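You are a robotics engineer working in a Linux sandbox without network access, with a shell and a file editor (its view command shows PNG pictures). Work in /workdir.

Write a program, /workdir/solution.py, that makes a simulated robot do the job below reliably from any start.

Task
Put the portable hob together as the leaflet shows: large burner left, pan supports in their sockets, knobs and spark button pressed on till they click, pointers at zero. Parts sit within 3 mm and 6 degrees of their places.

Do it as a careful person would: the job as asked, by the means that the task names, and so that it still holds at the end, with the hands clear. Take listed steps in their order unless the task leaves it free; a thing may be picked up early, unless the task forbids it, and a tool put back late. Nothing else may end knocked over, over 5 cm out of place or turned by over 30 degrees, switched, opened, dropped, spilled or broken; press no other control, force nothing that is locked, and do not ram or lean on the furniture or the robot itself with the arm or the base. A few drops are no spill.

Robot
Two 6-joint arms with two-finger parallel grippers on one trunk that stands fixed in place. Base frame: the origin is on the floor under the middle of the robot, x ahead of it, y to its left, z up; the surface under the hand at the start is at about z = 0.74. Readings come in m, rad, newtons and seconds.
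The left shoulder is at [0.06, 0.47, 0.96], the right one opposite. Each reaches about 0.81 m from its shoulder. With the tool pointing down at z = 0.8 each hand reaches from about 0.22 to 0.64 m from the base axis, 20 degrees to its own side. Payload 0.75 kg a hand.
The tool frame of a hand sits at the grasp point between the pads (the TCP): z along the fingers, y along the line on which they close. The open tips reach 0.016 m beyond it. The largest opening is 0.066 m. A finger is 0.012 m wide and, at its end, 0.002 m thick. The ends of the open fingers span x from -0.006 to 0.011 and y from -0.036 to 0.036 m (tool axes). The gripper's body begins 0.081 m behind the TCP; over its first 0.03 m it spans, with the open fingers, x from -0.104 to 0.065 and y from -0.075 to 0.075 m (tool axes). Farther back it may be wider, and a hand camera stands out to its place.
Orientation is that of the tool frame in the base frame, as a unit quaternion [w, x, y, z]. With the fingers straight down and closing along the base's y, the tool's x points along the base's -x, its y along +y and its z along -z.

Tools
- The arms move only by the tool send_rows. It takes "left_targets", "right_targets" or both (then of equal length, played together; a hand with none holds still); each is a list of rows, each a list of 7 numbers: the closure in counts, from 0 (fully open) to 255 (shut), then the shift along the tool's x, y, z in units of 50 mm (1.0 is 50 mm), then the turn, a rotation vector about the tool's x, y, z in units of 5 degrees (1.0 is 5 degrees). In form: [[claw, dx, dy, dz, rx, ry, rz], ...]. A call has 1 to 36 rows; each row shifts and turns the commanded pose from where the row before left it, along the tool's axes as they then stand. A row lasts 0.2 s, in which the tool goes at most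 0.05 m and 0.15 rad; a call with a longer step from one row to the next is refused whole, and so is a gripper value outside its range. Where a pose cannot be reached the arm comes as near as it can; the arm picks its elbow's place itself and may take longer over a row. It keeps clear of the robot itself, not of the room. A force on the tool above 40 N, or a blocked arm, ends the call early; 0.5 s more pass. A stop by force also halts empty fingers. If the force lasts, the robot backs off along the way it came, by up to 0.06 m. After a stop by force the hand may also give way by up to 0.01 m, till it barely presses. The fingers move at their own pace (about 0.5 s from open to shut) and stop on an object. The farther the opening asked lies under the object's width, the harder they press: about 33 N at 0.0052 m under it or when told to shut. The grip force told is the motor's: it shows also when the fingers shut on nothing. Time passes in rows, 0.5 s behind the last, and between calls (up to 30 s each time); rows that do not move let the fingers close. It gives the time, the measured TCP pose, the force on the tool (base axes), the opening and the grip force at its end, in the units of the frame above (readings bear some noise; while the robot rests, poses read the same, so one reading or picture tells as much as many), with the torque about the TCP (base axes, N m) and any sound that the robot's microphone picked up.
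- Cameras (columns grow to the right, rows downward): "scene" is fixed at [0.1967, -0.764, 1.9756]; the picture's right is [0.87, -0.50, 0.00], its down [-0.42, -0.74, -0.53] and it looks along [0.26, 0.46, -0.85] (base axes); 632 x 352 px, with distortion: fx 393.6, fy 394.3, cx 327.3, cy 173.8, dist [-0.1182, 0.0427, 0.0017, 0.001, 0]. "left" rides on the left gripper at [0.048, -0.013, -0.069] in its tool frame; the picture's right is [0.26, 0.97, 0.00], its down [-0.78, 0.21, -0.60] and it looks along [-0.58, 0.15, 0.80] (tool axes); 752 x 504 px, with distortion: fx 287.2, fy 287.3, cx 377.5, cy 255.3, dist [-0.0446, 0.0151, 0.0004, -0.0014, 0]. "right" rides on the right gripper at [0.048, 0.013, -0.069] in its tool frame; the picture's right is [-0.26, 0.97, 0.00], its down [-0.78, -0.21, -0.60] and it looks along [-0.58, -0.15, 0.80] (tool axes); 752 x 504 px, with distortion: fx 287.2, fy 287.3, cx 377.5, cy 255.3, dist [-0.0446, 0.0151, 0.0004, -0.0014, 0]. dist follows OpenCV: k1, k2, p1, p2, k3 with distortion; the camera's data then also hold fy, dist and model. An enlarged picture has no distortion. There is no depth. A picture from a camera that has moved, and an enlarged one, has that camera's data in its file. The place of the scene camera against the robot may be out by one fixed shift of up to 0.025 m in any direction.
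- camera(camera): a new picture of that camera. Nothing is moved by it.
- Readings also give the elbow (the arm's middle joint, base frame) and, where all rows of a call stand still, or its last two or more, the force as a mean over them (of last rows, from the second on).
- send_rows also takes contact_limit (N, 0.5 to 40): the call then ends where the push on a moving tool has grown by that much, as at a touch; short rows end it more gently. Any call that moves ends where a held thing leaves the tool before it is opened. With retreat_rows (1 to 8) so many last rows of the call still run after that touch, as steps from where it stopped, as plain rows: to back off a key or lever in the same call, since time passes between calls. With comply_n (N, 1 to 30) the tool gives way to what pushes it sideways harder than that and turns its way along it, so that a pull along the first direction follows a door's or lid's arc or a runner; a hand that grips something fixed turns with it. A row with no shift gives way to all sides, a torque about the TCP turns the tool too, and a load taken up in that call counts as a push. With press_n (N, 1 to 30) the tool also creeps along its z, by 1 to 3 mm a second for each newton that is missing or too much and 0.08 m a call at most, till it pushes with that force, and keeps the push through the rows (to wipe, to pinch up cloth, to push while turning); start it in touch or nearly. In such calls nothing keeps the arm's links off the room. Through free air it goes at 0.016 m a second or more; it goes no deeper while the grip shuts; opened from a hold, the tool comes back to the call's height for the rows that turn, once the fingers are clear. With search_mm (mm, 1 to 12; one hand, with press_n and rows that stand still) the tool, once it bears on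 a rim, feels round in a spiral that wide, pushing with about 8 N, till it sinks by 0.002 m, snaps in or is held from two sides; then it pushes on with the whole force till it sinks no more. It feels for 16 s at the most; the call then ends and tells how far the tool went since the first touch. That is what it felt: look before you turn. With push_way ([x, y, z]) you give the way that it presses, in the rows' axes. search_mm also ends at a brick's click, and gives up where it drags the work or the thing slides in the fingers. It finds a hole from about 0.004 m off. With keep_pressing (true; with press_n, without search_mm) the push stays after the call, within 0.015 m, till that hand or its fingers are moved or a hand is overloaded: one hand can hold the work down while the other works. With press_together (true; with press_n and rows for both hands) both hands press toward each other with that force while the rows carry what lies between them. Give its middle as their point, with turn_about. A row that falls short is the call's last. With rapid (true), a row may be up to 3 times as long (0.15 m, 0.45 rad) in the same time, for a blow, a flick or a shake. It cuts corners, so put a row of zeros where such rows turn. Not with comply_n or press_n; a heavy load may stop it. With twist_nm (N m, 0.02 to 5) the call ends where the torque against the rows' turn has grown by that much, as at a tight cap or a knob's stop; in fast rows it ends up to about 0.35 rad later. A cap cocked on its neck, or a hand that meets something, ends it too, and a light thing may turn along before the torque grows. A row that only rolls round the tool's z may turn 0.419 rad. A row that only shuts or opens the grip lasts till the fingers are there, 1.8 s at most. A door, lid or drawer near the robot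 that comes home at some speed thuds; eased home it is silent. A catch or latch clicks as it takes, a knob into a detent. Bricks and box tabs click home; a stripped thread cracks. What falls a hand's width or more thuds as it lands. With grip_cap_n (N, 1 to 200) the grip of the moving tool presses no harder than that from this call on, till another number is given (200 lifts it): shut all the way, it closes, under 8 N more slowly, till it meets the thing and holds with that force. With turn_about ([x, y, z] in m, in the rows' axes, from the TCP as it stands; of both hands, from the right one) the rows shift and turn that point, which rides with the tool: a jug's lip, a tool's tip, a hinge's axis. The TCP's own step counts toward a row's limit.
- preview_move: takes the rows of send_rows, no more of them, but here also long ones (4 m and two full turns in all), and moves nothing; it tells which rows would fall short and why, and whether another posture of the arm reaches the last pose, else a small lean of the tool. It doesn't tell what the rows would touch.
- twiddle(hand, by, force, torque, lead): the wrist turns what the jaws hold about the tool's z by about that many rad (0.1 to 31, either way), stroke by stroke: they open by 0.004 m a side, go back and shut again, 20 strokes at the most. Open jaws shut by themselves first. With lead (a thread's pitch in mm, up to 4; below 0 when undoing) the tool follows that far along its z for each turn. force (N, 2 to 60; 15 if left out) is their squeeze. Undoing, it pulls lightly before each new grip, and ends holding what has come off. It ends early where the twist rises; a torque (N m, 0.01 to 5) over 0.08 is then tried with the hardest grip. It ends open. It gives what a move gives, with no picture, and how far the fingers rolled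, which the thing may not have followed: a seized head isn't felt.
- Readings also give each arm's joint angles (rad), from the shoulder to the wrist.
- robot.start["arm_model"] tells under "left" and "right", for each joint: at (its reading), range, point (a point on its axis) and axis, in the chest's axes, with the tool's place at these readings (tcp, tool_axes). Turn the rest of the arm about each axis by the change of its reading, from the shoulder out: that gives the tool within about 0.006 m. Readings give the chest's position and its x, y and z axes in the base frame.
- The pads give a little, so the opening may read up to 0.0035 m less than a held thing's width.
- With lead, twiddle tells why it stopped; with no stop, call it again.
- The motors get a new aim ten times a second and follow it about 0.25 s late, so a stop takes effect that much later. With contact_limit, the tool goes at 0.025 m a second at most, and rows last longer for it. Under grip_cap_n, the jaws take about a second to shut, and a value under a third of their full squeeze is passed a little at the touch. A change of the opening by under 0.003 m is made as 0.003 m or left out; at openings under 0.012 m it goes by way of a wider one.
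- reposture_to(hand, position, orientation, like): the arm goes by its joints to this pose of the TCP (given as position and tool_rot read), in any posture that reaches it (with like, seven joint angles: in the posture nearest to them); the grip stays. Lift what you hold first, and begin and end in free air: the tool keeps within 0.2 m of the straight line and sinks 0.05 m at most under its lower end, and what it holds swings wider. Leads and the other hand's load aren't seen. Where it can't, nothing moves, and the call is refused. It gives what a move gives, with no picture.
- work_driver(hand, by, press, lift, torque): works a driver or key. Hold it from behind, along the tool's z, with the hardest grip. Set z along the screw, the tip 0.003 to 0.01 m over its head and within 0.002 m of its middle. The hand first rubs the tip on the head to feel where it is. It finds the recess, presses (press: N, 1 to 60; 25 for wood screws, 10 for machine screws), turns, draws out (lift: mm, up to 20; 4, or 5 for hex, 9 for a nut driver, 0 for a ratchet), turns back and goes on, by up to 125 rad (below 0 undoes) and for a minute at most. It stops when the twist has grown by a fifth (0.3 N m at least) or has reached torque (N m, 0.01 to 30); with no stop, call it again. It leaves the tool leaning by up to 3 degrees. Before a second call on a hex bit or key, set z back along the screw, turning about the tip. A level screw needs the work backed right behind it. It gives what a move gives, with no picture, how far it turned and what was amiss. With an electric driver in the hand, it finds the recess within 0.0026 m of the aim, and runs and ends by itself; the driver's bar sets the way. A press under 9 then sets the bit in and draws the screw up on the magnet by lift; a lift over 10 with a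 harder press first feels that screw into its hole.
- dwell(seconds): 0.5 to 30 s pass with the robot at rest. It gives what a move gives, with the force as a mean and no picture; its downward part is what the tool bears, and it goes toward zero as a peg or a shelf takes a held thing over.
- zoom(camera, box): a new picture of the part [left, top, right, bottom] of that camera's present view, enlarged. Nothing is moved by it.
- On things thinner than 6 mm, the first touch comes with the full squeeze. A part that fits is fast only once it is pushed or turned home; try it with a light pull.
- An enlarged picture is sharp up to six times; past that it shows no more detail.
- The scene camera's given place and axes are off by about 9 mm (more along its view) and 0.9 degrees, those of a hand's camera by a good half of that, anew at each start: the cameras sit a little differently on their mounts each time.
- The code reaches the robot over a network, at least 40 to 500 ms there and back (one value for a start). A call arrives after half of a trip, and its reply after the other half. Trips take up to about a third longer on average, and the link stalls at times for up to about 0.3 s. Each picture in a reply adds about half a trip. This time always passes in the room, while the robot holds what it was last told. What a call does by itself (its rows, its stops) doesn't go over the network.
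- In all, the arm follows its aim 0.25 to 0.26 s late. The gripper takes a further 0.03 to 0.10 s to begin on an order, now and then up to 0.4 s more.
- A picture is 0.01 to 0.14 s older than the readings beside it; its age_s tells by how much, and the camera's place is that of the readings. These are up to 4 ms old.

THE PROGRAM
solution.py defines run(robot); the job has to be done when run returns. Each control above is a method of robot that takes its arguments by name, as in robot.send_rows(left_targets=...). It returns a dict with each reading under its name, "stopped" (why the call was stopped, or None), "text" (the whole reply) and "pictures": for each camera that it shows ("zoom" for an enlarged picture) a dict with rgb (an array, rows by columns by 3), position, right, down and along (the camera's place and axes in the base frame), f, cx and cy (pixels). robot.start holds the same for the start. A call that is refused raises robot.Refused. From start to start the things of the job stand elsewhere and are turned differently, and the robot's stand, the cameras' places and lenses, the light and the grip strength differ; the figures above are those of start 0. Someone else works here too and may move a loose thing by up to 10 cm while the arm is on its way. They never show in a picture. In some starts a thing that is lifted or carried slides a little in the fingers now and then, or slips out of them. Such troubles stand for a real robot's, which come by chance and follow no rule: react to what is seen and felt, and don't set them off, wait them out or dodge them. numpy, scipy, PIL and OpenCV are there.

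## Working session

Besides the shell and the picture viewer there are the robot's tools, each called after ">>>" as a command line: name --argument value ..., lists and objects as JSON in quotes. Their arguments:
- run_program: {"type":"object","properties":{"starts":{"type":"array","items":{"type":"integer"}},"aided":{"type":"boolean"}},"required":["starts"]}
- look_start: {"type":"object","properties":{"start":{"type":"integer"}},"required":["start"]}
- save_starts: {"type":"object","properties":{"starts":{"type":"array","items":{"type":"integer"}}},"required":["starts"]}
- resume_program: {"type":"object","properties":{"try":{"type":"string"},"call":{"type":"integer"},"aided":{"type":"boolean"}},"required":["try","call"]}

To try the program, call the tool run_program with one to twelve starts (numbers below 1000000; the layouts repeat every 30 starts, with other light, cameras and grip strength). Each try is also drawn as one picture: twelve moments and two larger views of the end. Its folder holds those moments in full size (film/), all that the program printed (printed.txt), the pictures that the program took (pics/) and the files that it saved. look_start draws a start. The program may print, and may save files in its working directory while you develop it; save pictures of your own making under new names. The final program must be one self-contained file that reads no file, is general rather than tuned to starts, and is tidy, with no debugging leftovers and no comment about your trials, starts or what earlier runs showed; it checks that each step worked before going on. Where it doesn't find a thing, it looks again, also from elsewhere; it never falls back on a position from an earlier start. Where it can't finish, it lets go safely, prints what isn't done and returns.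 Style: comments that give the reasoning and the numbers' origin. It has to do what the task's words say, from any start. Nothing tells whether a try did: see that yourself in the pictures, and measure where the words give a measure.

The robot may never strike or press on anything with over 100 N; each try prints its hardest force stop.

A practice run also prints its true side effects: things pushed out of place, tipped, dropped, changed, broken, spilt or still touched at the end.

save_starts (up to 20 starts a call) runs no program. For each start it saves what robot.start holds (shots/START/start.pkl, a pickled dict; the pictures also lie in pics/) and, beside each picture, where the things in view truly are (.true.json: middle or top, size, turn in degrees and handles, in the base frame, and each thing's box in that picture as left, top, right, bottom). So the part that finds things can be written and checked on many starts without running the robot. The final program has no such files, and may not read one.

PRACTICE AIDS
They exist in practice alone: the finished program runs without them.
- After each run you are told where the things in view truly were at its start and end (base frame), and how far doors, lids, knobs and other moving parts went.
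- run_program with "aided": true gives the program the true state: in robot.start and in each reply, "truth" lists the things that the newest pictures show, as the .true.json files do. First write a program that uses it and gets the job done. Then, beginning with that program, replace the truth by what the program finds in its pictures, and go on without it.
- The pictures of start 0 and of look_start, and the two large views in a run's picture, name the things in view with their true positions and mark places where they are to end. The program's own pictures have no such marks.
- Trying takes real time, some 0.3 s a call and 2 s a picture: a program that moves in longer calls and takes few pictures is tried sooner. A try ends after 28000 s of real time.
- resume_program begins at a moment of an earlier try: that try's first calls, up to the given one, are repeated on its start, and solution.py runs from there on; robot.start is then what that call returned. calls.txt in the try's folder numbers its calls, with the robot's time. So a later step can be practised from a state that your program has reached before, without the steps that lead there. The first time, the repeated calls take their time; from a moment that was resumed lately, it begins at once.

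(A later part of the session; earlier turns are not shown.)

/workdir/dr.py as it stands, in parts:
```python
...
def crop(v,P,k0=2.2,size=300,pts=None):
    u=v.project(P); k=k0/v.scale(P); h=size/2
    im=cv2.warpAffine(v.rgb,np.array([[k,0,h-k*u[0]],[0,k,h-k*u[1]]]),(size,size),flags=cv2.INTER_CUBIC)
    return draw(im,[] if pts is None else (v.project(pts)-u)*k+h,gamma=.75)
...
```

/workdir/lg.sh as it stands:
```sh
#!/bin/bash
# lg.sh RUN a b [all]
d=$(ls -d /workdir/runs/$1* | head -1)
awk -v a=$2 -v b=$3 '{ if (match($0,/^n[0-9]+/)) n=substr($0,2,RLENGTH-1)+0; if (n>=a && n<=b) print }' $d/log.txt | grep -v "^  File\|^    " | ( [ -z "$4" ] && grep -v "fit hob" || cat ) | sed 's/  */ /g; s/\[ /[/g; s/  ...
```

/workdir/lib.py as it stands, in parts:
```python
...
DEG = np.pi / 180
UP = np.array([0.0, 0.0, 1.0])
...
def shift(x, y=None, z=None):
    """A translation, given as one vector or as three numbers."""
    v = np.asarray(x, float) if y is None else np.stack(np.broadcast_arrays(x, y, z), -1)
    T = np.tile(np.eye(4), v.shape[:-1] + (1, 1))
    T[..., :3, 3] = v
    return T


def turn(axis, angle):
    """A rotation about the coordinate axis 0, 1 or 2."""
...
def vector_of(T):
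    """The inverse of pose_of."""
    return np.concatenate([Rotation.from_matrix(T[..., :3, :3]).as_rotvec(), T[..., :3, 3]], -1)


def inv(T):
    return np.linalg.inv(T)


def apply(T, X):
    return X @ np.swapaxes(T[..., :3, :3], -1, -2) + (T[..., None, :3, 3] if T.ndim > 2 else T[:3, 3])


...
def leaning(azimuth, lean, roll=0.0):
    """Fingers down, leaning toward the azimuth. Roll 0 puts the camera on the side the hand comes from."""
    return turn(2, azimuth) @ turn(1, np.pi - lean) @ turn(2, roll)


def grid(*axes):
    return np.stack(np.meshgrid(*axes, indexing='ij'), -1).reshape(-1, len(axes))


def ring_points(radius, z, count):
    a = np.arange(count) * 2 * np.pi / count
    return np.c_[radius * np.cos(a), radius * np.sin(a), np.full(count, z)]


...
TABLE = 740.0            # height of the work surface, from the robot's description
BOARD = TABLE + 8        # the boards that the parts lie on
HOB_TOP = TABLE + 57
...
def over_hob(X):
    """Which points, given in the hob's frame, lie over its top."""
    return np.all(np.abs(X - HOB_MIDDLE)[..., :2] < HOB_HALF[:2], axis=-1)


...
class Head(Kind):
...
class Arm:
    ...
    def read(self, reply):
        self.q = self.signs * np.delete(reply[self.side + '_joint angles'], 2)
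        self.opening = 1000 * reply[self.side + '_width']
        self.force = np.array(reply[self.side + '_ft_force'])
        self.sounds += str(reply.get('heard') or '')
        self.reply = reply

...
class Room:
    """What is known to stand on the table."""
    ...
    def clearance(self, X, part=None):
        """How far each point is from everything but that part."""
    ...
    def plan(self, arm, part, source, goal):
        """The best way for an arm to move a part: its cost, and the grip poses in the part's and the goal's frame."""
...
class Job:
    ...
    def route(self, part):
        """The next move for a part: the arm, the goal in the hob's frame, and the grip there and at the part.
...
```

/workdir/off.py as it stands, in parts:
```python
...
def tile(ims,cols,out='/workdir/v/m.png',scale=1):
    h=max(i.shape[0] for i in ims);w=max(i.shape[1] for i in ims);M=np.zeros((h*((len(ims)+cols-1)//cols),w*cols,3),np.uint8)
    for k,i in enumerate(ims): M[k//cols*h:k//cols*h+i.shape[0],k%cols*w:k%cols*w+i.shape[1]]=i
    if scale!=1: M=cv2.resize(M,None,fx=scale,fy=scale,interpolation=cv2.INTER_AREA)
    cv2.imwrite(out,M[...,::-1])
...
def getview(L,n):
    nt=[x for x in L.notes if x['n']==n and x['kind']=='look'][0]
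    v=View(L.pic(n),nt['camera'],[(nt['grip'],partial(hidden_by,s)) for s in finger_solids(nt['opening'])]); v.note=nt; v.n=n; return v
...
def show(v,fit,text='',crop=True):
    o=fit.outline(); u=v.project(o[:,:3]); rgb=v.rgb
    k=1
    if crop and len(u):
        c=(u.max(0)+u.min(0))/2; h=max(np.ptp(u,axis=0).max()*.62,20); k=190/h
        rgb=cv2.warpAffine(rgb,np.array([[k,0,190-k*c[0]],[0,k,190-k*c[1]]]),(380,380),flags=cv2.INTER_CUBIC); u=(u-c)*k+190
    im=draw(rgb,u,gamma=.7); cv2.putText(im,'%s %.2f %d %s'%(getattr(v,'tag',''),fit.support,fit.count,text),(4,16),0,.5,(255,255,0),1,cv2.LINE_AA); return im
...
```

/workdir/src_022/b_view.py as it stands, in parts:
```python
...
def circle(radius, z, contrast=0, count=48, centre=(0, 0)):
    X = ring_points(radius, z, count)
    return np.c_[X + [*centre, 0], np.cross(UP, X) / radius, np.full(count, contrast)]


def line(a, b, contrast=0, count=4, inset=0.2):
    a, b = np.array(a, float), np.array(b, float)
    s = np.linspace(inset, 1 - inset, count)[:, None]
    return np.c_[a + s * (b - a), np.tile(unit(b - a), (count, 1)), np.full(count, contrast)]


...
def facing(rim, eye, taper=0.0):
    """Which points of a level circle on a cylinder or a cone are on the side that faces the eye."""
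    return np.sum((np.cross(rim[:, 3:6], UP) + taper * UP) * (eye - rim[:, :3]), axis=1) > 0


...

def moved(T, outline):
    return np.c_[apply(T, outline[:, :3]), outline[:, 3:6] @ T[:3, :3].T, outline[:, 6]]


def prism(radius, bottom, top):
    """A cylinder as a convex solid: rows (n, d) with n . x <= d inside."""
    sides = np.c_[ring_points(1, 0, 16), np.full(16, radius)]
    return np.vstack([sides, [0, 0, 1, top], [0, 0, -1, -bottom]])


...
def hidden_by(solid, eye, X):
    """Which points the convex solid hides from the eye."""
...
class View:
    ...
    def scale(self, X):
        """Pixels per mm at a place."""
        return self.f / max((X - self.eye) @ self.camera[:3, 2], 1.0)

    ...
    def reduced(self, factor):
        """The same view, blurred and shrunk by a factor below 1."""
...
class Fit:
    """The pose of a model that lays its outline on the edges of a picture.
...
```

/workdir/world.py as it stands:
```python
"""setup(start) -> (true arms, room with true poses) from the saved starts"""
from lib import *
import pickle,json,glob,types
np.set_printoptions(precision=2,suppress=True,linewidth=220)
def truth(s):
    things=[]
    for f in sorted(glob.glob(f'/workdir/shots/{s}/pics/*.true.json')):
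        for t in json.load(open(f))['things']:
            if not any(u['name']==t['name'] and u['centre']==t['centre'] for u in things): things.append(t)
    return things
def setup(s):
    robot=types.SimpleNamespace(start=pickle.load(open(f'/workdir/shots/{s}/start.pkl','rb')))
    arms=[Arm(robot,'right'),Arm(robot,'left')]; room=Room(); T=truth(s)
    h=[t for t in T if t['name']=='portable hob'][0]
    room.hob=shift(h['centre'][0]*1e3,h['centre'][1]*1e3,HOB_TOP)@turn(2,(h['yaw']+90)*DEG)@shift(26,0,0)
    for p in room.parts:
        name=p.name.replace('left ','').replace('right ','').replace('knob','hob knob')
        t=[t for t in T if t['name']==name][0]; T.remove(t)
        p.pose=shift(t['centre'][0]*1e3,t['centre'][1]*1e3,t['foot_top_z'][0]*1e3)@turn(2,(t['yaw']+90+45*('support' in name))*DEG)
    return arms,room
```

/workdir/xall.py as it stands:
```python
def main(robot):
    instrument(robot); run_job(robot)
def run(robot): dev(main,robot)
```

View /workdir/v/m.png

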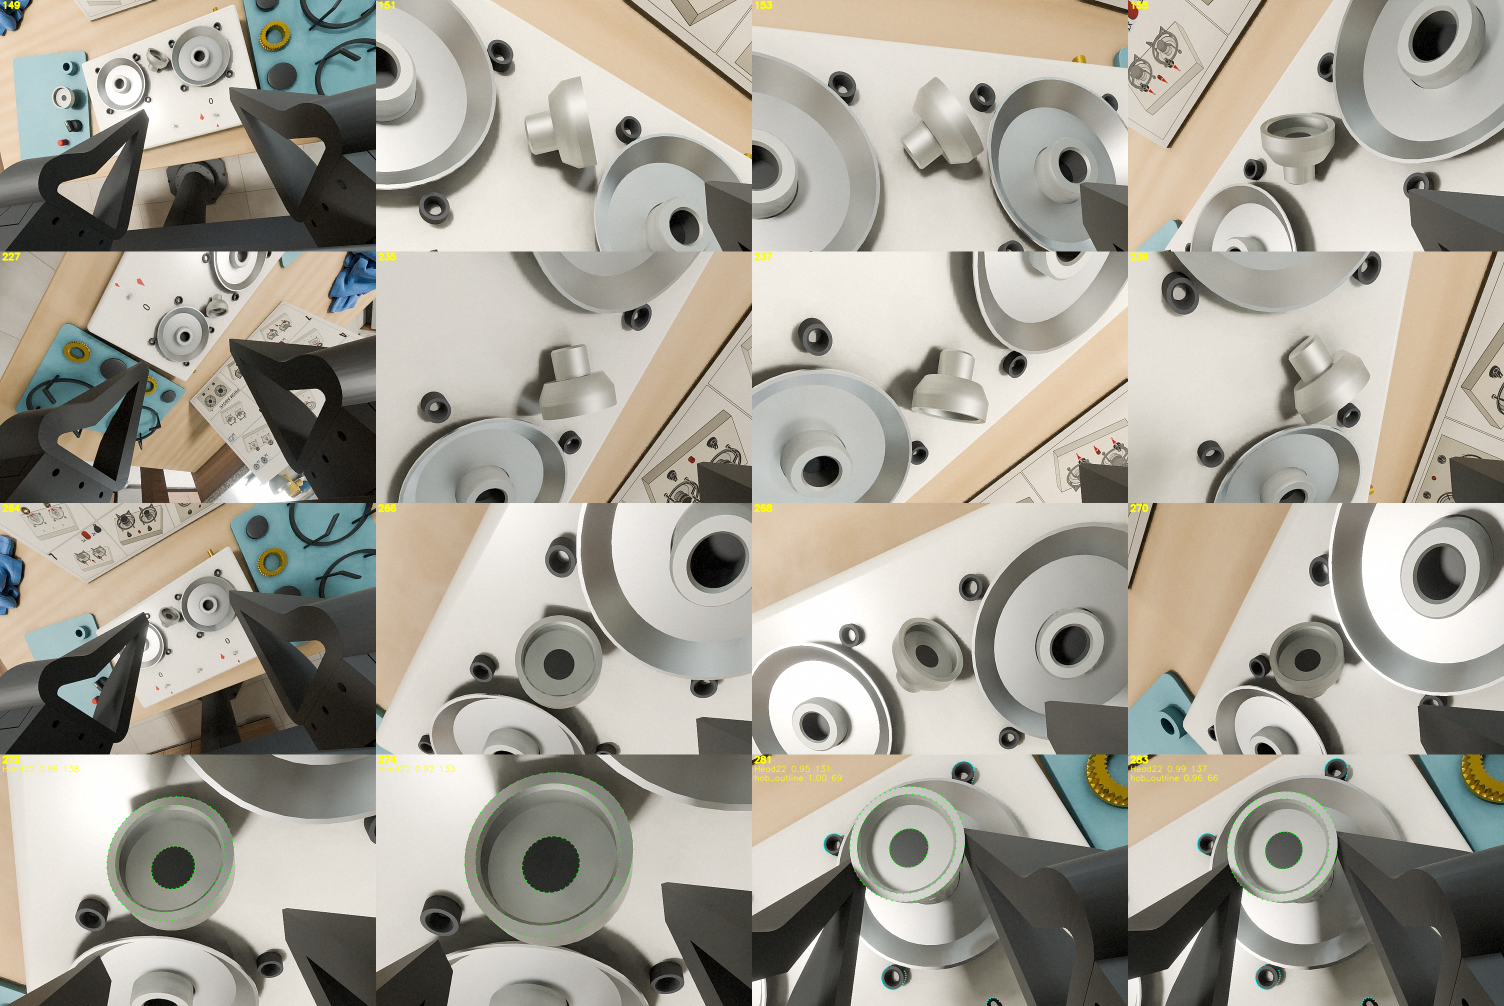

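```bash
cd /workdir && grep -H "left the tool\|slipped out" runs/0*/log.txt | grep -v "  call" | cut -c1-90; echo; grep -H DROPPED runs/02[23]*/log.txt | cut -c1-190; ./lg.sh 024_start47 121 160 | grep -E 'ROUTE|SURVEY|SEATED|stock|GO_OVER|^[a-mo-z]|call' | cut -c1-200
```

```text
runs/016_start1/log.txt:small flame ring: stopped in row 5 (right hand): the held thing le
runs/016_start1/log.txt:large burner cap: stopped in row 5 (right hand): the held thing le
runs/016_start2/log.txt:right drip liner: stopped in row 5 (left hand): the held thing lef
runs/016_start2/log.txt:large burner cap: stopped in row 6 (right hand): the held thing le
runs/017_start8/log.txt:large burner cap: stopped in row 7 (right hand): the held thing le
runs/019_start17/log.txt:small burner cap: stopped in row 6 (right hand): the held thing l
runs/020_start29/log.txt:large flame ring: stopped in row 5 (right hand): the held thing l
runs/020_start29/log.txt:large burner cap: stopped in row 5 (right hand): the held thing l
runs/021_start34/log.txt:small burner head: stopped in row 5 (right hand): the held thing 
runs/021_start35/log.txt:small burner head: stopped in row 7 (right hand): the held thing 
runs/021_start35/log.txt:small burner head: stopped in row 7 (right hand): the held thing 
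runs/021_start35/log.txt:small burner head: stopped in row 9 (right hand): the held thing 
runs/021_start42/log.txt:small burner head: stopped in row 7 (left hand): the held thing l
runs/022_start1/log.txt:small burner head: stopped in row 7 (right hand): the held thing l
runs/022_start4/log.txt:right pan support: stopped in row 6 (right hand): the held thing l
runs/023_start34/log.txt:right drip liner: stopped in row 5 (left hand): the held thing le
runs/023_start34/log.txt:large burner cap: stopped in row 6 (right hand): the held thing l
runs/023_start34/log.txt:large burner cap: stopped in row 8 (right hand): the held thing l
runs/023_start42/log.txt:small burner cap: stopped in row 6 (right hand): the held thing l
runs/024_start47/log.txt:small burner head: stopped in row 6 (left hand): the held thing l
runs/024_start51/log.txt:small burner head: stopped in row 9 (right hand): the held thing 

runs/022_start0/log.txt:DROPPED right drip liner at [552.  67. 838.] -> (array([536., 129., 774.]), 'tilt', 38, 'hob', array([-32., 234., -23.])) [60, 62, 64]
runs/022_start0/log.txt:DROPPED small burner head at [573. -13. 839.] -> (array([627.,  66., 813.]), 'tilt', 0, 'hob', array([ 56., 167.,  16.])) [100, 102, 104]
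runs/022_start0/log.txt:DROPPED large burner head at [588. 110. 834.] -> (array([654., 240., 764.]), 'tilt', 180, 'hob', array([ 91., 339., -33.])) [177, 179, 181]
runs/022_start0/log.txt:DROPPED large flame ring at [ 555. -358.  862.] -> (array([ 564., -358.,  756.]), 'tilt', 0, 'hob', array([ -27., -254.,  -41.])) [196, 198, 200]
runs/022_start0/log.txt:DROPPED small flame ring at [ 392. -357.  854.] -> (array([ 403., -358.,  756.]), 'tilt', 0, 'hob', array([-188., -246.,  -41.])) [214, 216, 218]
runs/022_start0/log.txt:DROPPED large burner cap at [ 466. -357.  764.] -> (array([ 476., -359.,  754.]), 'tilt', 0, 'hob', array([-115., -251.,  -43.])) [252, 254, 256]
runs/022_start0/log.txt:DROPPED small burner cap at [ 642. -358.  766.] -> (array([ 650., -358.,  754.]), 'tilt', 0, 'hob', array([  59., -258.,  -43.])) [270, 272, 274]
runs/022_start0/log.txt:DROPPED left pan support at [ 604. -482.  765.] -> (array([ 610., -482.,  779.]), 'tilt', 0, 'hob', array([  14., -380.,  -18.])) [308, 310, 312]
runs/022_start0/log.txt:DROPPED right pan support at [ 436. -482.  794.] -> (array([ 441., -482.,  779.]), 'tilt', 0, 'hob', array([-155., -372.,  -18.])) [346, 348, 350]
runs/022_start0/log.txt:DROPPED right knob at [454.  44. 831.] -> (array([462.,  70., 811.]), 'tilt', 0, 'hob', array([-109.,  178.,   14.])) [389, 391, 393]
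runs/022_start0/log.txt:DROPPED spark button at [466.  94. 833.] -> (array([447., 134., 757.]), 'tilt', 90, 'hob', array([-121.,  243.,  -40.])) [466, 468, 470]
runs/022_start1/log.txt:DROPPED left drip liner at [635. 242. 842.] -> (array([627., 323., 755.]), 'tilt', 0, 'hob', array([ 51., 437., -42.])) [123, 125, 127]
runs/022_start1/log.txt:DROPPED small burner head at [562. -23. 840.] -> (array([555., -17., 814.]), 'tilt', 0, 'hob', array([-7., 95., 17.])) [203, 205, 207]
runs/022_start1/log.txt:DROPPED large burner head at [579.  26. 836.] -> (array([581., 106., 756.]), 'tilt', 0, 'hob', array([ 14., 219., -41.])) [244, 246, 248]
runs/022_start1/log.txt:DROPPED large flame ring at [560. -22. 858.] -> (array([579., -85., 813.]), 'tilt', 22, 'hob', array([20., 28., 16.])) [285, 287, 289]
runs/022_start1/log.txt:DROPPED small flame ring at [ 404. -364.  765.] -> (array([ 400., -359.,  756.]), 'tilt', 0, 'hob', array([-147., -254.,  -41.])) [303, 305, 307]
runs/022_start1/log.txt:DROPPED large burner cap at [ 484. -362.  799.] -> (array([ 478., -358.,  754.]), 'tilt', 0, 'hob', array([ -69., -249.,  -43.])) [343, 345, 347]
runs/022_start1/log.txt:DROPPED small burner cap at [ 554. -200.  868.] -> (array([ 549., -198.,  841.]), 'tilt', 0, 'hob', array([ -5., -86.,  44.])) [361, 363, 365]
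runs/022_start1/log.txt:DROPPED left pan support at [ 612. -142.  867.] -> (array([ 739., -210.,  812.]), 'tilt', 135, 'hob', array([185., -91.,  15.])) [382, 384, 386]
runs/022_start1/log.txt:DROPPED right pan support at [ 445. -486.  880.] -> (array([ 441., -483.,  779.]), 'tilt', 0, 'hob', array([-101., -376.,  -18.])) [400, 402, 404]
runs/022_start1/log.txt:DROPPED right knob at [424. 174. 808.] -> (array([412., 191., 761.]), 'tilt', 0, 'hob', array([-158.,  297.,  -36.])) [474, 476, 478]
runs/022_start1/log.txt:DROPPED spark button at [474. -18. 830.] -> (array([490.,  65., 806.]), 'tilt', 90, 'hob', array([-75., 174.,   9.])) [542, 544, 546]
runs/022_start1/log.txt:DROPPED left knob at [495.  77. 824.] -> (array([513., 161., 761.]), 'tilt', 0, 'hob', array([-56., 271., -36.])) [561, 563, 565]
runs/022_start3/log.txt:DROPPED right drip liner at [578.  95. 838.] -> (array([569., 134., 771.]), 'tilt', 33, 'hob', array([-14., 240., -26.])) [60, 62, 64]
runs/022_start3/log.txt:DROPPED small burner head at [591. -14. 839.] -> (array([594., -21., 822.]), 'tilt', 31, 'hob', array([ 4., 84., 25.])) [119, 121, 123]
runs/022_start3/log.txt:DROPPED large burner head at [590. 186. 818.] -> (array([595., 189., 765.]), 'tilt', 0, 'hob', array([ 14., 294., -32.])) [163, 165, 167]
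runs/022_start3/log.txt:DROPPED large flame ring at [ 562. -359.  833.] -> (array([ 567., -357.,  756.]), 'tilt', 0, 'hob', array([ -36., -250.,  -41.])) [404, 406, 408]
runs/022_start3/log.txt:DROPPED small flame ring at [ 398. -357.  815.] -> (array([ 402., -358.,  756.]), 'tilt', 0, 'hob', array([-201., -245.,  -41.])) [422, 424, 426]
runs/022_start3/log.txt:DROPPED large burner cap at [ 585. -190.  844.] -> (array([ 567., -257.,  808.]), 'tilt', 15, 'hob', array([ -32., -150.,   11.])) [440, 442, 444]
runs/022_start3/log.txt:DROPPED small burner cap at [ 596. -195.  827.] -> (array([ 602., -196.,  819.]), 'tilt', 16, 'hob', array([  6., -91.,  22.])) [548, 550, 552]
runs/022_start3/log.txt:DROPPED left pan support at [ 646. -351.  862.] -> (array([ 638., -421.,  787.]), 'tilt', 10, 'hob', array([  33., -317.,  -10.])) [566, 568, 570]
runs/022_start3/log.txt:DROPPED right pan support at [ 439. -484.  763.] -> (array([ 442., -482.,  779.]), 'tilt', 0, 'hob', array([-166., -370.,  -18.])) [583, 585, 587]
runs/022_start3/log.txt:DROPPED right knob at [423. 179. 771.] -> (array([430., 177., 761.]), 'tilt', 0, 'hob', array([-152.,  289.,  -36.])) [651, 653, 655]
runs/022_start3/log.txt:DROPPED spark button at [468. 222. 856.] -> (array([473., 222., 757.]), 'tilt', 0, 'hob', array([-107.,  332.,  -40.])) [715, 717, 719]
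runs/022_start3/log.txt:DROPPED left knob at [517.  93. 822.] -> (array([576., 117., 760.]), 'tilt', 124, 'hob', array([ -8., 223., -37.])) [806, 808, 810]
runs/022_start4/log.txt:DROPPED left drip liner at [597.  99. 842.] -> (array([613., 132., 774.]), 'tilt', 39, 'hob', array([ 60., 229., -23.])) [97, 99, 101]
runs/022_start4/log.txt:DROPPED small burner head at [562.  -8. 824.] -> (array([565., -17., 814.]), 'tilt', 0, 'hob', array([ 4., 83., 17.])) [141, 143, 145]
runs/022_start4/log.txt:DROPPED large burner head at [562. -12. 854.] -> (array([572.,  55., 815.]), 'tilt', 49, 'hob', array([ 15., 154.,  18.])) [184, 186, 188]
runs/022_start4/log.txt:DROPPED large flame ring at [ 594. -257.  858.] -> (array([ 580., -327.,  756.]), 'tilt', 0, 'hob', array([   3., -228.,  -41.])) [204, 206, 208]
runs/022_start4/log.txt:DROPPED small flame ring at [ 567. -188.  853.] -> (array([ 570., -197.,  837.]), 'tilt', 11, 'hob', array([ -0., -97.,  40.])) [222, 224, 226]
runs/022_start4/log.txt:DROPPED large burner cap at [573. -70. 870.] -> (array([ 562., -124.,  811.]), 'tilt', 25, 'hob', array([ -4., -24.,  14.])) [240, 242, 244]
runs/022_start4/log.txt:DROPPED left pan support at [ 615. -473.  770.] -> (array([ 612., -482.,  779.]), 'tilt', 0, 'hob', array([  27., -384.,  -18.])) [276, 278, 280]
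runs/022_start4/log.txt:DROPPED right pan support at [ 471. -451.  868.] -> (array([ 443., -477.,  779.]), 'tilt', 0, 'hob', array([-142., -370.,  -18.])) [352, 354, 356]
runs/022_start4/log.txt:DROPPED right knob at [440.  88. 824.] -> (array([442., 112., 761.]), 'tilt', 0, 'hob', array([-112.,  218.,  -36.])) [646, 648, 650]
runs/022_start4/log.txt:DROPPED spark button at [457. 194. 838.] -> (array([458., 192., 757.]), 'tilt', 0, 'hob', array([-92., 297., -40.])) [718, 720, 722]
runs/022_start4/log.txt:DROPPED left knob at [509. 166. 879.] -> (array([519., 159., 761.]), 'tilt', 0, 'hob', array([-32., 261., -36.])) [765, 767, 769]
runs/022_start5/log.txt:DROPPED large burner head at [600.  19. 846.] -> (array([595.,  93., 761.]), 'tilt', 42, 'hob', array([  2., 207., -36.])) [174, 176, 178]
runs/022_start5/log.txt:DROPPED large flame ring at [ 571. -363.  765.] -> (array([ 568., -360.,  756.]), 'tilt', 0, 'hob', array([ -22., -246.,  -41.])) [192, 194, 196]
runs/022_start5/log.txt:DROPPED small flame ring at [ 507. -297.  855.] -> (array([ 523., -389.,  756.]), 'tilt', 180, 'hob', array([ -66., -275.,  -41.])) [210, 212, 214]
runs/022_start5/log.txt:DROPPED large burner cap at [ 489. -352.  881.] -> (array([ 478., -360.,  754.]), 'tilt', 0, 'hob', array([-112., -247.,  -43.])) [228, 230, 232]
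runs/022_start5/log.txt:DROPPED small burner cap at [ 607. -232.  861.] -> (array([ 630., -364.,  754.]), 'tilt', 180, 'hob', array([  40., -249.,  -43.])) [248, 250, 252]
runs/022_start5/log.txt:DROPPED left pan support at [ 654. -326.  856.] -> (array([ 652., -337.,  802.]), 'tilt', 21, 'hob', array([  62., -222.,    5.])) [266, 268, 270]
runs/022_start5/log.txt:DROPPED right pan support at [ 450. -487.  858.] -> (array([ 441., -483.,  779.]), 'tilt', 0, 'hob', array([-148., -370.,  -18.])) [284, 286, 288]
runs/022_start5/log.txt:DROPPED right knob at [475.  44. 832.] -> (array([469.,  66., 811.]), 'tilt', 0, 'hob', array([-124.,  179.,   14.])) [356, 358, 360]
runs/022_start5/log.txt:DROPPED spark button at [472. 209. 768.] -> (array([466., 213., 757.]), 'tilt', 0, 'hob', array([-128.,  326.,  -40.])) [400, 402, 404]
runs/022_start5/log.txt:DROPPED left knob at [514. 163. 804.] -> (array([510., 168., 761.]), 'tilt', 0, 'hob', array([-84., 282., -36.])) [443, 445, 447]
runs/022_start6/log.txt:DROPPED right drip liner at [630. 248. 843.] -> (array([623., 287., 755.]), 'tilt', 0, 'hob', array([ 27., 389., -42.])) [57, 59, 61]
runs/022_start6/log.txt:DROPPED small burner head at [607.  18. 835.] -> (array([637., 106., 765.]), 'tilt', 21, 'hob', array([ 45., 208., -32.])) [142, 144, 146]
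runs/022_start6/log.txt:DROPPED large burner head at [583. 115. 837.] -> (array([571., 159., 780.]), 'tilt', 0, 'hob', array([-22., 259., -17.])) [160, 162, 164]
runs/022_start6/log.txt:DROPPED large flame ring at [ 583. -326.  842.] -> (array([ 569., -358.,  756.]), 'tilt', 0, 'hob', array([ -10., -257.,  -41.])) [201, 203, 205]
runs/022_start6/log.txt:DROPPED small flame ring at [ 583. -194.  856.] -> (array([ 564., -218.,  815.]), 'tilt', 28, 'hob', array([ -19., -118.,   18.])) [219, 221, 223]
runs/022_start6/log.txt:DROPPED large burner cap at [ 501. -338.  849.] -> (array([ 479., -357.,  754.]), 'tilt', 0, 'hob', array([-100., -259.,  -43.])) [238, 240, 242]
runs/022_start6/log.txt:DROPPED small burner cap at [ 581. -186.  874.] -> (array([ 578., -188.,  824.]), 'tilt', 27, 'hob', array([ -6., -87.,  27.])) [256, 258, 260]
runs/022_start6/log.txt:DROPPED left pan support at [ 636. -413.  841.] -> (array([ 609., -481.,  779.]), 'tilt', 0, 'hob', array([  33., -379.,  -18.])) [274, 276, 278]
runs/022_start6/log.txt:DROPPED right pan support at [ 472. -449.  870.] -> (array([ 439., -481.,  779.]), 'tilt', 0, 'hob', array([-137., -384.,  -18.])) [312, 314, 316]
runs/022_start6/log.txt:DROPPED right knob at [466. -53. 838.] -> (array([479., -64., 810.]), 'tilt', 125, 'hob', array([-108.,   34.,   13.])) [351, 353, 355]
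runs/022_start6/log.txt:DROPPED spark button at [452. 216. 802.] -> (array([448., 215., 757.]), 'tilt', 0, 'hob', array([-146.,  312.,  -40.])) [370, 372, 374]
runs/022_start6/log.txt:DROPPED left knob at [462.  50. 830.] -> (array([478., -64., 810.]), 'tilt', 125, 'hob', array([-109.,   34.,   13.])) [537, 539, 541]
runs/023_start7/log.txt:DROPPED left drip liner at [550. -26. 836.] -> [550.  -9. 816.] tilt 16 hob [  3. 104.  19.] n 109
runs/023_start7/log.txt:DROPPED small burner head at [575.   5. 846.] -> [620.  82. 813.] tilt 0 hob [ 76. 192.  16.] n 161
runs/023_start7/log.txt:DROPPED large burner head at [545. -23. 836.] -> [536. -32. 825.] tilt 73 hob [-12.  81.  28.] n 223
runs/023_start7/log.txt:DROPPED small flame ring at [ 389. -363.  764.] -> [ 388. -357.  756.] tilt 0 hob [-170. -239.  -41.] n 237
runs/023_start7/log.txt:DROPPED small flame ring at [ 388. -365.  862.] -> [ 388. -356.  756.] tilt 0 hob [-170. -238.  -41.] n 257
runs/023_start7/log.txt:DROPPED small burner cap at [ 633. -374.  855.] -> [ 632. -366.  754.] tilt 0 hob [  74. -256.  -43.] n 300
runs/023_start7/log.txt:DROPPED left pan support at [ 582. -101.  880.] -> [ 659. -178.  795.] tilt 36 hob [107. -69.  -2.] n 339
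runs/023_start7/log.txt:DROPPED right pan support at [ 426. -487.  764.] -> [ 424. -481.  779.] tilt 0 hob [-138. -364.  -18.] n 396
 call 123 send_rows stopped in row 6 (left hand): the held thing left the tool; the commanded pose is now the measured one []
small burner head: stopped in row 6 (left hand): the held thing left the tool; the commanded pose is now the measured one
n128 t322 stock [('small burner head', [663.0, 174.0, 746.0], 0)]
n129 t330 GO_OVER left [663. 174. 779.] True
n131 t337 GO_OVER left [663. 174. 779.] True
n133 t343 GO_OVER left [663. 174. 779.] True
n134 t343 SURVEY small burner head [130, 132, 134] guess [663. 174. 762.] tilt 0 az 0 -> [662. 175. 767.] tilt 0 az 0 | true None
n134 t343 SEATED? small burner head False [384.8 -47.5 0.]
n134 t343 ROUTE small burner head left az -20 lean 34 top -> az -41 lean 34 top [0. 90. 0.5]
n154 t394 SEATED? small burner head False [181.4 1.2 0.]
n154 t394 ROUTE small burner head right az 54 lean 28 top -> az 64 lean 28 top [0. -90. 0.5]
```

```bash
cd /workdir && cat off.py dr.py asl.py | cut -c1-260
```

```text
from lib import *
import pickle,json,os,glob
np.set_printoptions(precision=2,suppress=True,linewidth=220)
class Log:
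    def __init__(s,d):
        s.d=d if os.path.isdir(d) else glob.glob(f'/workdir/runs/{d}*')[0]; x=pickle.load(open(s.d+'/log.pkl','rb')); s.start=x['start']; s.log=x['log']; s.notes=x['notes']; s.by={l[0]:l for l in s.log}
        s.files=sorted(glob.glob(s.d+'/pics/*_zoom.png')); zs=[l[0] for l in s.log if l[1]=='zoom']; s.file=dict(zip(zs,s.files[-len(zs):] if zs else []))
    def pic(s,n):
        p=dict(s.by[n][3]['pictures']['zoom']); p['rgb']=cv2.imread(s.file[n])[...,::-1].copy(); return p
def draw(rgb,pts,col=(0,255,0),scale=1,gamma=1):
    im=np.clip(rgb,0,255); im=(255*(im/255.)**gamma).astype(np.uint8); im=cv2.resize(im,None,fx=scale,fy=scale,interpolation=cv2.INTER_CUBIC)
    for u in np.asarray(pts).reshape(-1,2):
        if np.all(np.abs(u)<5000): cv2.circle(im,tuple(np.round(((u+0.5)*scale-0.5)*16).astype(int)),14,col,-1,cv2.LINE_AA,4)
    return im
def tile(ims,cols,out='/workdir/v/m.png',scale=1):
    h=max(i.shape[0] for i in ims);w=max(i.shape[1] for i in ims);M=np.zeros((h*((len(ims)+cols-1)//cols),w*cols,3),np.uint8)
    for k,i in enumerate(ims): M[k//cols*h:k//cols*h+i.shape[0],k%cols*w:k%cols*w+i.shape[1]]=i
    if scale!=1: M=cv2.resize(M,None,fx=scale,fy=scale,interpolation=cv2.INTER_AREA)
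    cv2.imwrite(out,M[...,::-1])
def fitshape(views,shape,x0,free,reach=(3,2,1.5),show=True):
    """views: (view,pose); shape(x,eye)->outline; returns x"""
    x=np.array(x0,float); free=np.array(free)
    for rc in reach:
        data=[]
        for v,T in views:
            eye=apply(inv(T),v.eye); o=moved(T,shape(x,eye)); m=v.sees(o[:,:3])
            if m.sum()<6: continue
            pix,n,clear=v.edges(o[m],rc); m[m]=clear; data.append((v,T,eye,m,pix[clear],n[clear]))
        def res(y):
            z=x.copy(); z[free]=y
            return np.concatenate([np.sum((v.project(apply(T,shape(z,eye)[m,:3]))-pix)*n,1) for v,T,eye,m,pix,n in data])
        s=least_squares(res,x[free],loss='cauchy',f_scale=.4,diff_step=1e-4,x_scale=1); x[free]=s.x
    if show: print(x,'n',len(s.fun),'inl %.2f'%np.mean(np.abs(s.fun)<.8),'med %.2f'%np.median(np.abs(s.fun)))
    return x
def getview(L,n):
    nt=[x for x in L.notes if x['n']==n and x['kind']=='look'][0]
    v=View(L.pic(n),nt['camera'],[(nt['grip'],partial(hidden_by,s)) for s in finger_solids(nt['opening'])]); v.note=nt; v.n=n; return v
KINDS={type(p.kind).__name__+str(int(p.kind.radius)):p.kind for p in kit()}
def fitsof(runs,name,spot=False,minsup=0):
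    for r in runs:
        for d in sorted(glob.glob('/workdir/runs/'+r+'*')):
            L=Log(d); last={}
            for nt in L.notes:
                if nt['kind']=='fit' and nt['name']==name and nt['spot']==spot and nt['support']>=minsup: last[nt['n'],tuple(np.round(nt['pose'][:2,3]/30)) if spot else 0]=nt
            for (n,_),nt in last.items():
                v=getview(L,n); v.tag=os.path.basename(d)[4:]+':%d'%n; yield v,nt
def show(v,fit,text='',crop=True):
    o=fit.outline(); u=v.project(o[:,:3]); rgb=v.rgb
    k=1
    if crop and len(u):
        c=(u.max(0)+u.min(0))/2; h=max(np.ptp(u,axis=0).max()*.62,20); k=190/h
        rgb=cv2.warpAffine(rgb,np.array([[k,0,190-k*c[0]],[0,k,190-k*c[1]]]),(380,380),flags=cv2.INTER_CUBIC); u=(u-c)*k+190
    im=draw(rgb,u,gamma=.7); cv2.putText(im,'%s %.2f %d %s'%(getattr(v,'tag',''),fit.support,fit.count,text),(4,16),0,.5,(255,255,0),1,cv2.LINE_AA); return im
def bundle(items,shape,x0,level,yaw=False,sharp=3,rounds=3,names=None,zs=1.):
    """items: (view,start); shape(x,eye)->outline with fixed length or (outline,mask)"""
    from scipy.sparse import lil_matrix
    x=np.array(x0,float); items=[(v.reduced(sharp/v.scale(T[:3,3])),shift(T[0,3],T[1,3],level)@turn(2,yaw_of(T))) for v,T in items]
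    sig=np.array([.006,.006,.1 if yaw else 1e-3,5,5,zs])
    def sh(x,e):
        o=shape(x,e); return o if isinstance(o,tuple) else (o,np.ones(len(o),bool))
    for r in range(rounds):
        fits=[Fit(v,lambda e:(lambda o,m:o[m])(*sh(x,e)),T,sig*[1,1,.5,.6,.6,1]) for v,T in items]; data=[]
        for (v,T),f in zip(items,fits):
            if f.support<(.3 if r==0 else .5): continue
            e=apply(inv(f.pose),v.eye); o,m=sh(x,e); o=moved(f.pose,o); m=m&v.sees(o[:,:3]); pix,n,c=v.edges(o[m],4 if r==0 else 2.5); m[m]=c; data.append((v,T,vector_of(inv(T)@f.pose),e,m,pix[c],n[c]))
        def res(y):
            out=[]
            for i,(v,T,_,e,m,pix,n) in enumerate(data):
                p=y[len(x)+6*i:][:6]; out+=[np.sum((v.project(apply(T@pose_of(p),sh(y[:len(x)],e)[0][m,:3]))-pix)*n,1),p/sig*.6]
            return np.concatenate(out)
        S=lil_matrix((sum(d[4].sum()+6 for d in data),len(x)+6*len(data))); S[:,:len(x)]=1; k=0
        for i,d in enumerate(data): n=d[4].sum()+6; S[k:k+n,len(x)+6*i:len(x)+6*i+6]=1; k+=n
        s=least_squares(res,np.r_[x,np.concatenate([d[2] for d in data])],jac_sparsity=S,loss='soft_l1',f_scale=.5,x_scale='jac',max_nfev=25); x=s.x[:len(x)]
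    print(' '.join('%s=%.2f'%a for a in zip(names.split(),x)),'| views',len(data),'med %.2f'%np.median(np.abs(s.fun)),'sup',np.round(np.percentile([f.support for f in fits],[0,25,50]),2),'z sd %.2f'%np.std(s.x[len(x)+5::6]))
    return x,[(v,f) for (v,T),f in zip(items,fits)]
def items(name,runs=['014']): return [(v,nt['pose'] if nt['support']>.6 else nt['start']) for v,nt in fitsof(runs,name)]
"""dataset of drops"""
from ds import *
PARTS={p.name:p for p in kit()}
def drops(runs=('022',)):
    for run in runs:
        for d in sorted(glob.glob('/workdir/runs/'+run+'*')):
            L=Log(d)
            for nt in L.notes:
                if nt['kind']=='drop' and nt['truth']: yield L,nt
def crop(v,P,k0=2.2,size=300,pts=None):
    u=v.project(P); k=k0/v.scale(P); h=size/2
    im=cv2.warpAffine(v.rgb,np.array([[k,0,h-k*u[0]],[0,k,h-k*u[1]]]),(size,size),flags=cv2.INTER_CUBIC)
    return draw(im,[] if pts is None else (v.project(pts)-u)*k+h,gamma=.75)
if __name__=='__main__':
    ims=[]
    for L,nt in drops():
        t=nt['truth']
        if t['tilt']>5:
            im=crop(getview(L,nt['views'][1]),np.array(t['centre'])*1e3); cv2.putText(im,'%s/%d %s t%d'%(L.d[-1],nt['views'][1],t['name'][-10:],t['tilt']),(4,16),0,.5,(255,255,0),1,cv2.LINE_AA); ims.append(im)
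    tile(ims,6)
from dr import *
import time
def cases(maxtilt=55,mintilt=5,which=(0,)):
    for L,nt in drops():
        t=nt['truth']
        if mintilt<=t['tilt']<=maxtilt:
            room=Room(); room.hob=nt['hob']; P={p.name:p for p in room.parts}
            for n,T in nt['others']: P[n].pose=T
            for w in which:
                v=getview(L,nt['views'][w]); v.tag='%s/%d'%(L.d[-1],nt['views'][w]); yield v,room,P[nt['name']],np.array(t['centre'])*1e3,t['tilt'],nt['at']
def cocked(step=1):
    for r,n0,name in (('021_start34',149,'small burner head'),('021_start35',166,'small burner head'),('021_start42',125,'small burner head')):
        L=Log(r); cks=sorted(int(os.path.basename(f)[2:-4]) for f in glob.glob(L.d+'/ck*.pkl')); x=pickle.load(open(L.d+'/ck%d.pkl'%[c for c in cks if c<n0][-1],'rb'))
        room=Room(); room.hob=x['hob']
        for p,v in zip(room.parts,x['parts']): p.__dict__.update(v)
        part=[p for p in room.parts if p.name==name][0]; part.pose=None
        ns=[x['n'] for x in L.notes if x['kind']=='look' and x['n']>=n0]
        for n in ns[::step]:
            t=[t for t in L.by[n][3].get('truth') or [] if t['name']==name]
            if t:
                v=getview(L,n); v.tag='%s/%d'%(r[-2:],n); c=np.array(t[0]['centre'])*1e3
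                if v.sees(c[None])[0] and unit(v.eye-c)[2]>.72 and norm(v.eye-c)>180: yield v,room,part,c,t[0]['tilt'],c
```

```bash
cd /workdir && cat > mc3.py <<'EOF'
"""planner Monte Carlo: a head on its side"""
from world import *
import sys
from multiprocessing import Pool
cv2.setNumThreads(1)
MAXLEAN=int(sys.argv[2])
def grips(self):
    lean, roll = grid(np.arange(10, MAXLEAN+1, 3) * DEG, [0, np.pi]).T
    poses = shift(0, 0, self.grip_height) @ leaning(0, lean, roll)
    return poses, np.where(roll > 0, np.abs(lean - 0.4), 1 + 8 * lean)
Head.grips=grips
def run(s):
    rng=np.random.default_rng(s); out=[]
    try: arms,room=setup(s)
    except IndexError: return out
    job=Job.__new__(Job); job.arms=arms; job.room=room
    for p in room.parts[:2]: p.pose=room.hob@p.seat
    p=room.parts[2]
    for k in range(int(sys.argv[1])):
        for _ in range(500):
            x,y=rng.normal(-5,45),rng.uniform(-170,290); az=rng.uniform(-np.pi,np.pi)
            z=0 if over_hob(np.array([x,y,0])) else (TABLE if y<225 else BOARD)-HOB_TOP
            p.pose=room.hob@shift(x,y,z)@turn(2,az)@shift(0,0,10.5*np.sin(61*DEG))@turn(1,61*DEG)
            pts=apply(p.pose,np.vstack([ring_points(22,29,16),ring_points(10.5,1,8)])); pts=pts[pts[:,2]>pts[:,2].min()+9]
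            if room.clearance(pts,p).min()>0: break
        T=p.pose
        try:
            a,b,arm,goal=job.route(p); c=room.plan(arm,p,p.pose,room.hob@goal)[0]
        except Setback: c=np.inf
        out.append((s,c,x,y,az/DEG))
    return out
if __name__=='__main__':
    R=np.array([r for q in Pool(2).map(run,range(0,30,3)) for r in q]); on=R[:,3]<185
    for m,name in((on,'on hob'),(~on,'beside')):
        print(name,m.sum(),'inf',np.isinf(R[m,1]).sum(),'>15',((R[m,1]>15)&np.isfinite(R[m,1])).sum()); print(R[m&np.isinf(R[:,1])][:,2:].round().astype(int).tolist())
EOF
for l in 48 76; do OMP_NUM_THREADS=1 python mc3.py 8 $l 2>&1 | cut -c1-900; done
```

```text
on hob 65 inf 20 >15 2
[[54, 166, 16], [56, 138, 53], [56, -15, -39], [87, -61, 108], [65, -33, -67], [-17, -156, 75], [42, -12, -47], [-42, 179, 14], [23, 22, 15], [8, -25, 74], [102, 123, -64], [40, -169, 15], [77, 23, -63], [28, -27, 69], [58, 76, 160], [10, -12, -11], [26, 110, 18], [35, -18, 45], [33, -79, 62], [56, 16, 27]]
beside 15 inf 12 >15 1
[[0, 204, 149], [52, 221, -24], [9, 238, -17], [-7, 212, 174], [40, 239, -14], [-17, 225, 13], [4, 239, -40], [-53, 223, -31], [-12, 235, -37], [25, 199, 37], [31, 223, -100], [30, 216, 162]]
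on hob 65 inf 10 >15 8
[[54, 166, 16], [87, -61, 108], [65, -33, -67], [42, -12, -47], [23, 22, 15], [102, 123, -64], [58, 76, 160], [26, 110, 18], [35, -18, 45], [56, 16, 27]]
beside 15 inf 11 >15 2
[[0, 204, 149], [52, 221, -24], [9, 238, -17], [-7, 212, 174], [40, 239, -14], [-17, 225, 13], [4, 239, -40], [-12, 235, -37], [25, 199, 37], [31, 223, -100], [30, 216, 162]]
```

```bash
cd /workdir && cat > t.py <<'EOF'
from dr import *
L=Log('024_start51'); nt=[x for x in L.notes if x['kind']=='survey'][-1]; P=nt['pose']; print(P)
c=apply(P,18*UP); ims=[]
prof=[(10.5,0),(10.5,14),(16,14),(22,25),(22,33)]
for n in (151,153,155,235,237,239,268,270):
    v=getview(L,n); ims.append(crop(v,c,6,400,apply(P,np.vstack([ring_points(r,z,24) for r,z in prof]))))
tile(ims,4)
EOF
python t.py
```

```text
[[   0.87    0.15    0.47  551.13]
 [   0.3     0.6    -0.74 -100.71]
 [  -0.39    0.78    0.48  805.33]
 [   0.      0.      0.      1.  ]]
```

View /workdir/v/m.png

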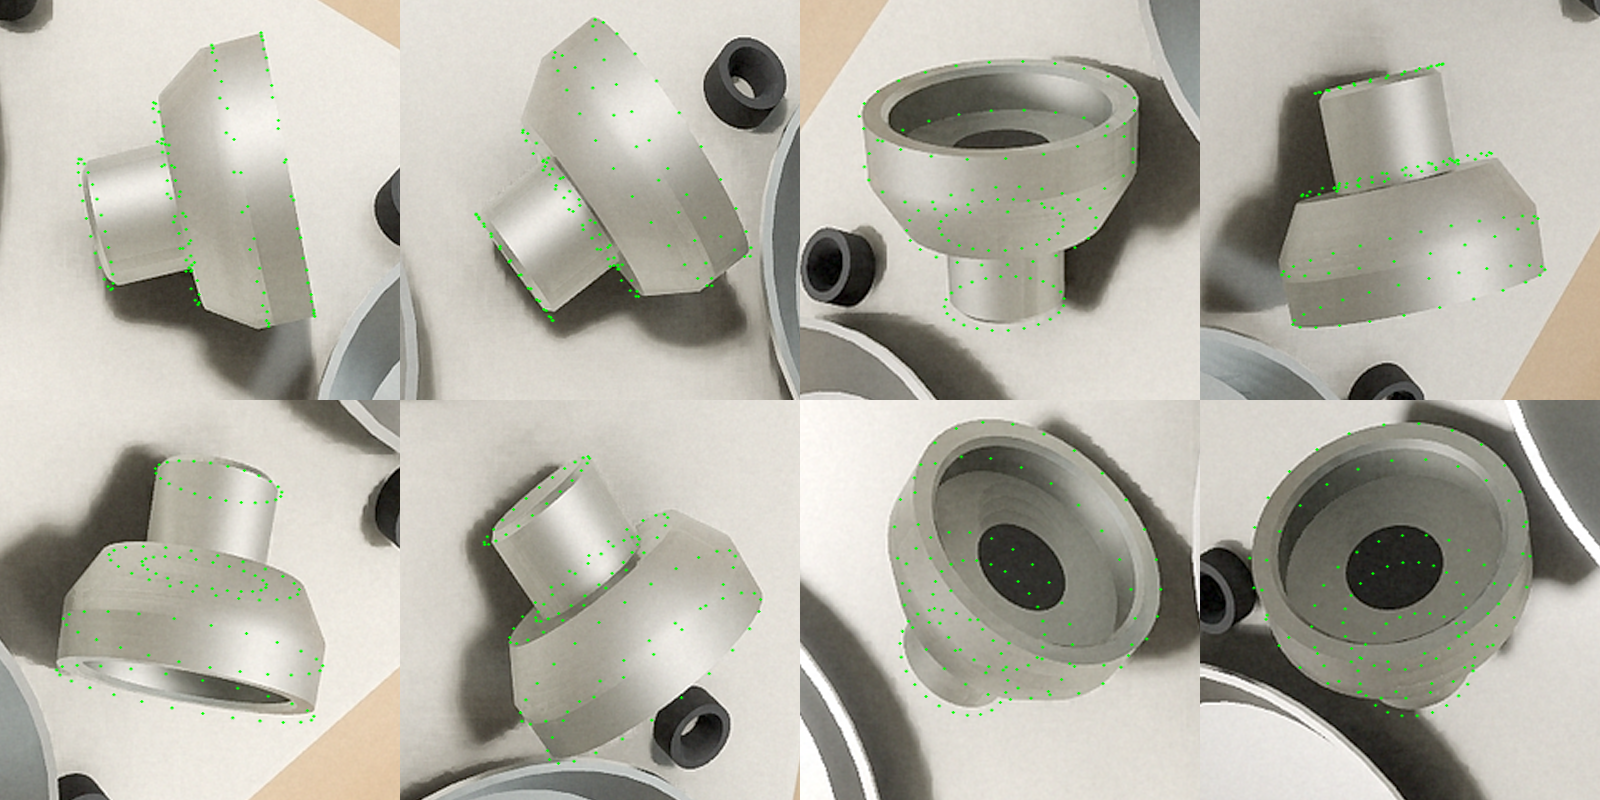

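```bash
cd /workdir && cp -r src src_024 && python - <<'EOF'
import re
p='src/b_view.py'; s=open(p).read()
s=s.replace('''def moved(T, outline):''','''def turned(profile, eye):
    """The silhouette, from any side, of a convex body with that profile of (radius, z) from the bottom up."""
    rims = [circle(radius, z) for radius, z in profile]
    steps = np.diff(profile, axis=0)
    tapers = np.r_[-1e3, -steps[:, 0] / steps[:, 1], 1e3]           # the flat ends count as steep cones
    edges = [rim[facing(rim, eye, below) != facing(rim, eye, above)] for rim, below, above in zip(rims, tapers, tapers[1:])]
    for low, high, taper in zip(rims, rims[1:], tapers[1:]):
        front = facing(low, eye, taper)
        edges += [line(low[k, :3], high[k, :3], 0, 5, 0.1) for k in np.flatnonzero(front != np.roll(front, 1))]
    return np.vstack(edges)


def moved(T, outline):''')
open(p,'w').write(s)
EOF
python build.py xall.py; cat > t.py <<'EOF'
from dr import *
L=Log('024_start51'); nt=[x for x in L.notes if x['kind']=='survey'][-1]; P=nt['pose']
room=Room(); room.hob=nt['hob']; PP={p.name:p for p in room.parts}
for n,T in nt['others']: PP[n].pose=T
def model(R,rs,z1,r1,z2):
    def f(eye):
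        body,stem=turned([(r1,z1),(R,z2),(R,33)],eye),turned([(rs,0.5),(rs,z1)],eye)
        e=[body[~hidden_by(prism(rs,0,z1),eye,body[:,:3])],stem[~hidden_by(prism((R+r1)/2,z1+.1,33),eye,stem[:,:3])]]
        if eye[2]>33: e+=[circle(R,33),circle(R-3,33)]
        return np.vstack(e)
    return f
vs=[getview(L,n) for n in (151,153,155,235,237,239)]; vs=[v.reduced(3/v.scale(P[:3,3])) for v in vs]
def score(x):
    return np.mean([Fit(v,model(22,*x),P,[.02,.02,1e-4,1,1,1]).support for v in vs])
x=[9.8,15,16,25]
for it in range(2):
  for i in range(4):
    ds=[-1,-.5,-.25,0,.25,.5,1]; sc=[score(np.array(x)+np.eye(4)[i]*d) for d in ds]; x[i]+=ds[int(np.argmax(sc))]; print(i,np.round(sc,2),x)
ims=[]
for v in vs:
    f=Fit(v,model(22,*x),P,[.02,.02,1e-4,1,1,1]); ims.append(show(v,f)); print(vector_of(inv(P)@f.pose))
L=Log('023_start7'); v=getview(L,223); ims.append(crop(v,np.array([536,-32,825.]),4,380))
L=Log('022_start4')
for n in (184,186,188): ims.append(crop(getview(L,n),np.array([572,55,815.]),4,380))
L=Log('022_start0')
for n in (177,179): ims.append(crop(getview(L,n),np.array([654,240,764.]),4,380))
tile(ims,4)
EOF
python t.py
```

```text
0 [0.7  0.72 0.72 0.73 0.71 0.68 0.62] [9.8, 15, 16, 25]
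1 [0.66 0.69 0.73 0.73 0.7  0.62 0.62] [9.8, 15, 16, 25]
2 [0.71 0.73 0.73 0.73 0.74 0.76 0.77] [9.8, 15, 17, 25]
3 [0.8  0.78 0.77 0.77 0.76 0.77 0.76] [9.8, 15, 17, 24]
0 [0.76 0.76 0.77 0.8  0.76 0.74 0.69] [9.8, 15, 17, 24]
1 [0.67 0.71 0.76 0.8  0.8  0.74 0.7 ] [9.8, 15.25, 17, 24]
2 [0.72 0.76 0.79 0.8  0.8  0.78 0.74] [9.8, 15.25, 17, 24]
3 [0.8  0.8  0.81 0.8  0.79 0.78 0.77] [9.8, 15.25, 17, 23.75]
[ 0.   -0.    0.   -1.27  0.85  0.05]
[ 0.01  0.01 -0.   -0.15  0.82 -0.44]
[-0.    0.   -0.   -0.7  -0.27  0.51]
[-0.   -0.    0.   -1.5   1.   -0.25]
[-0.   -0.   -0.   -1.24  0.39 -1.25]
[ 0.    0.   -0.   -0.36  1.48 -1.06]
```

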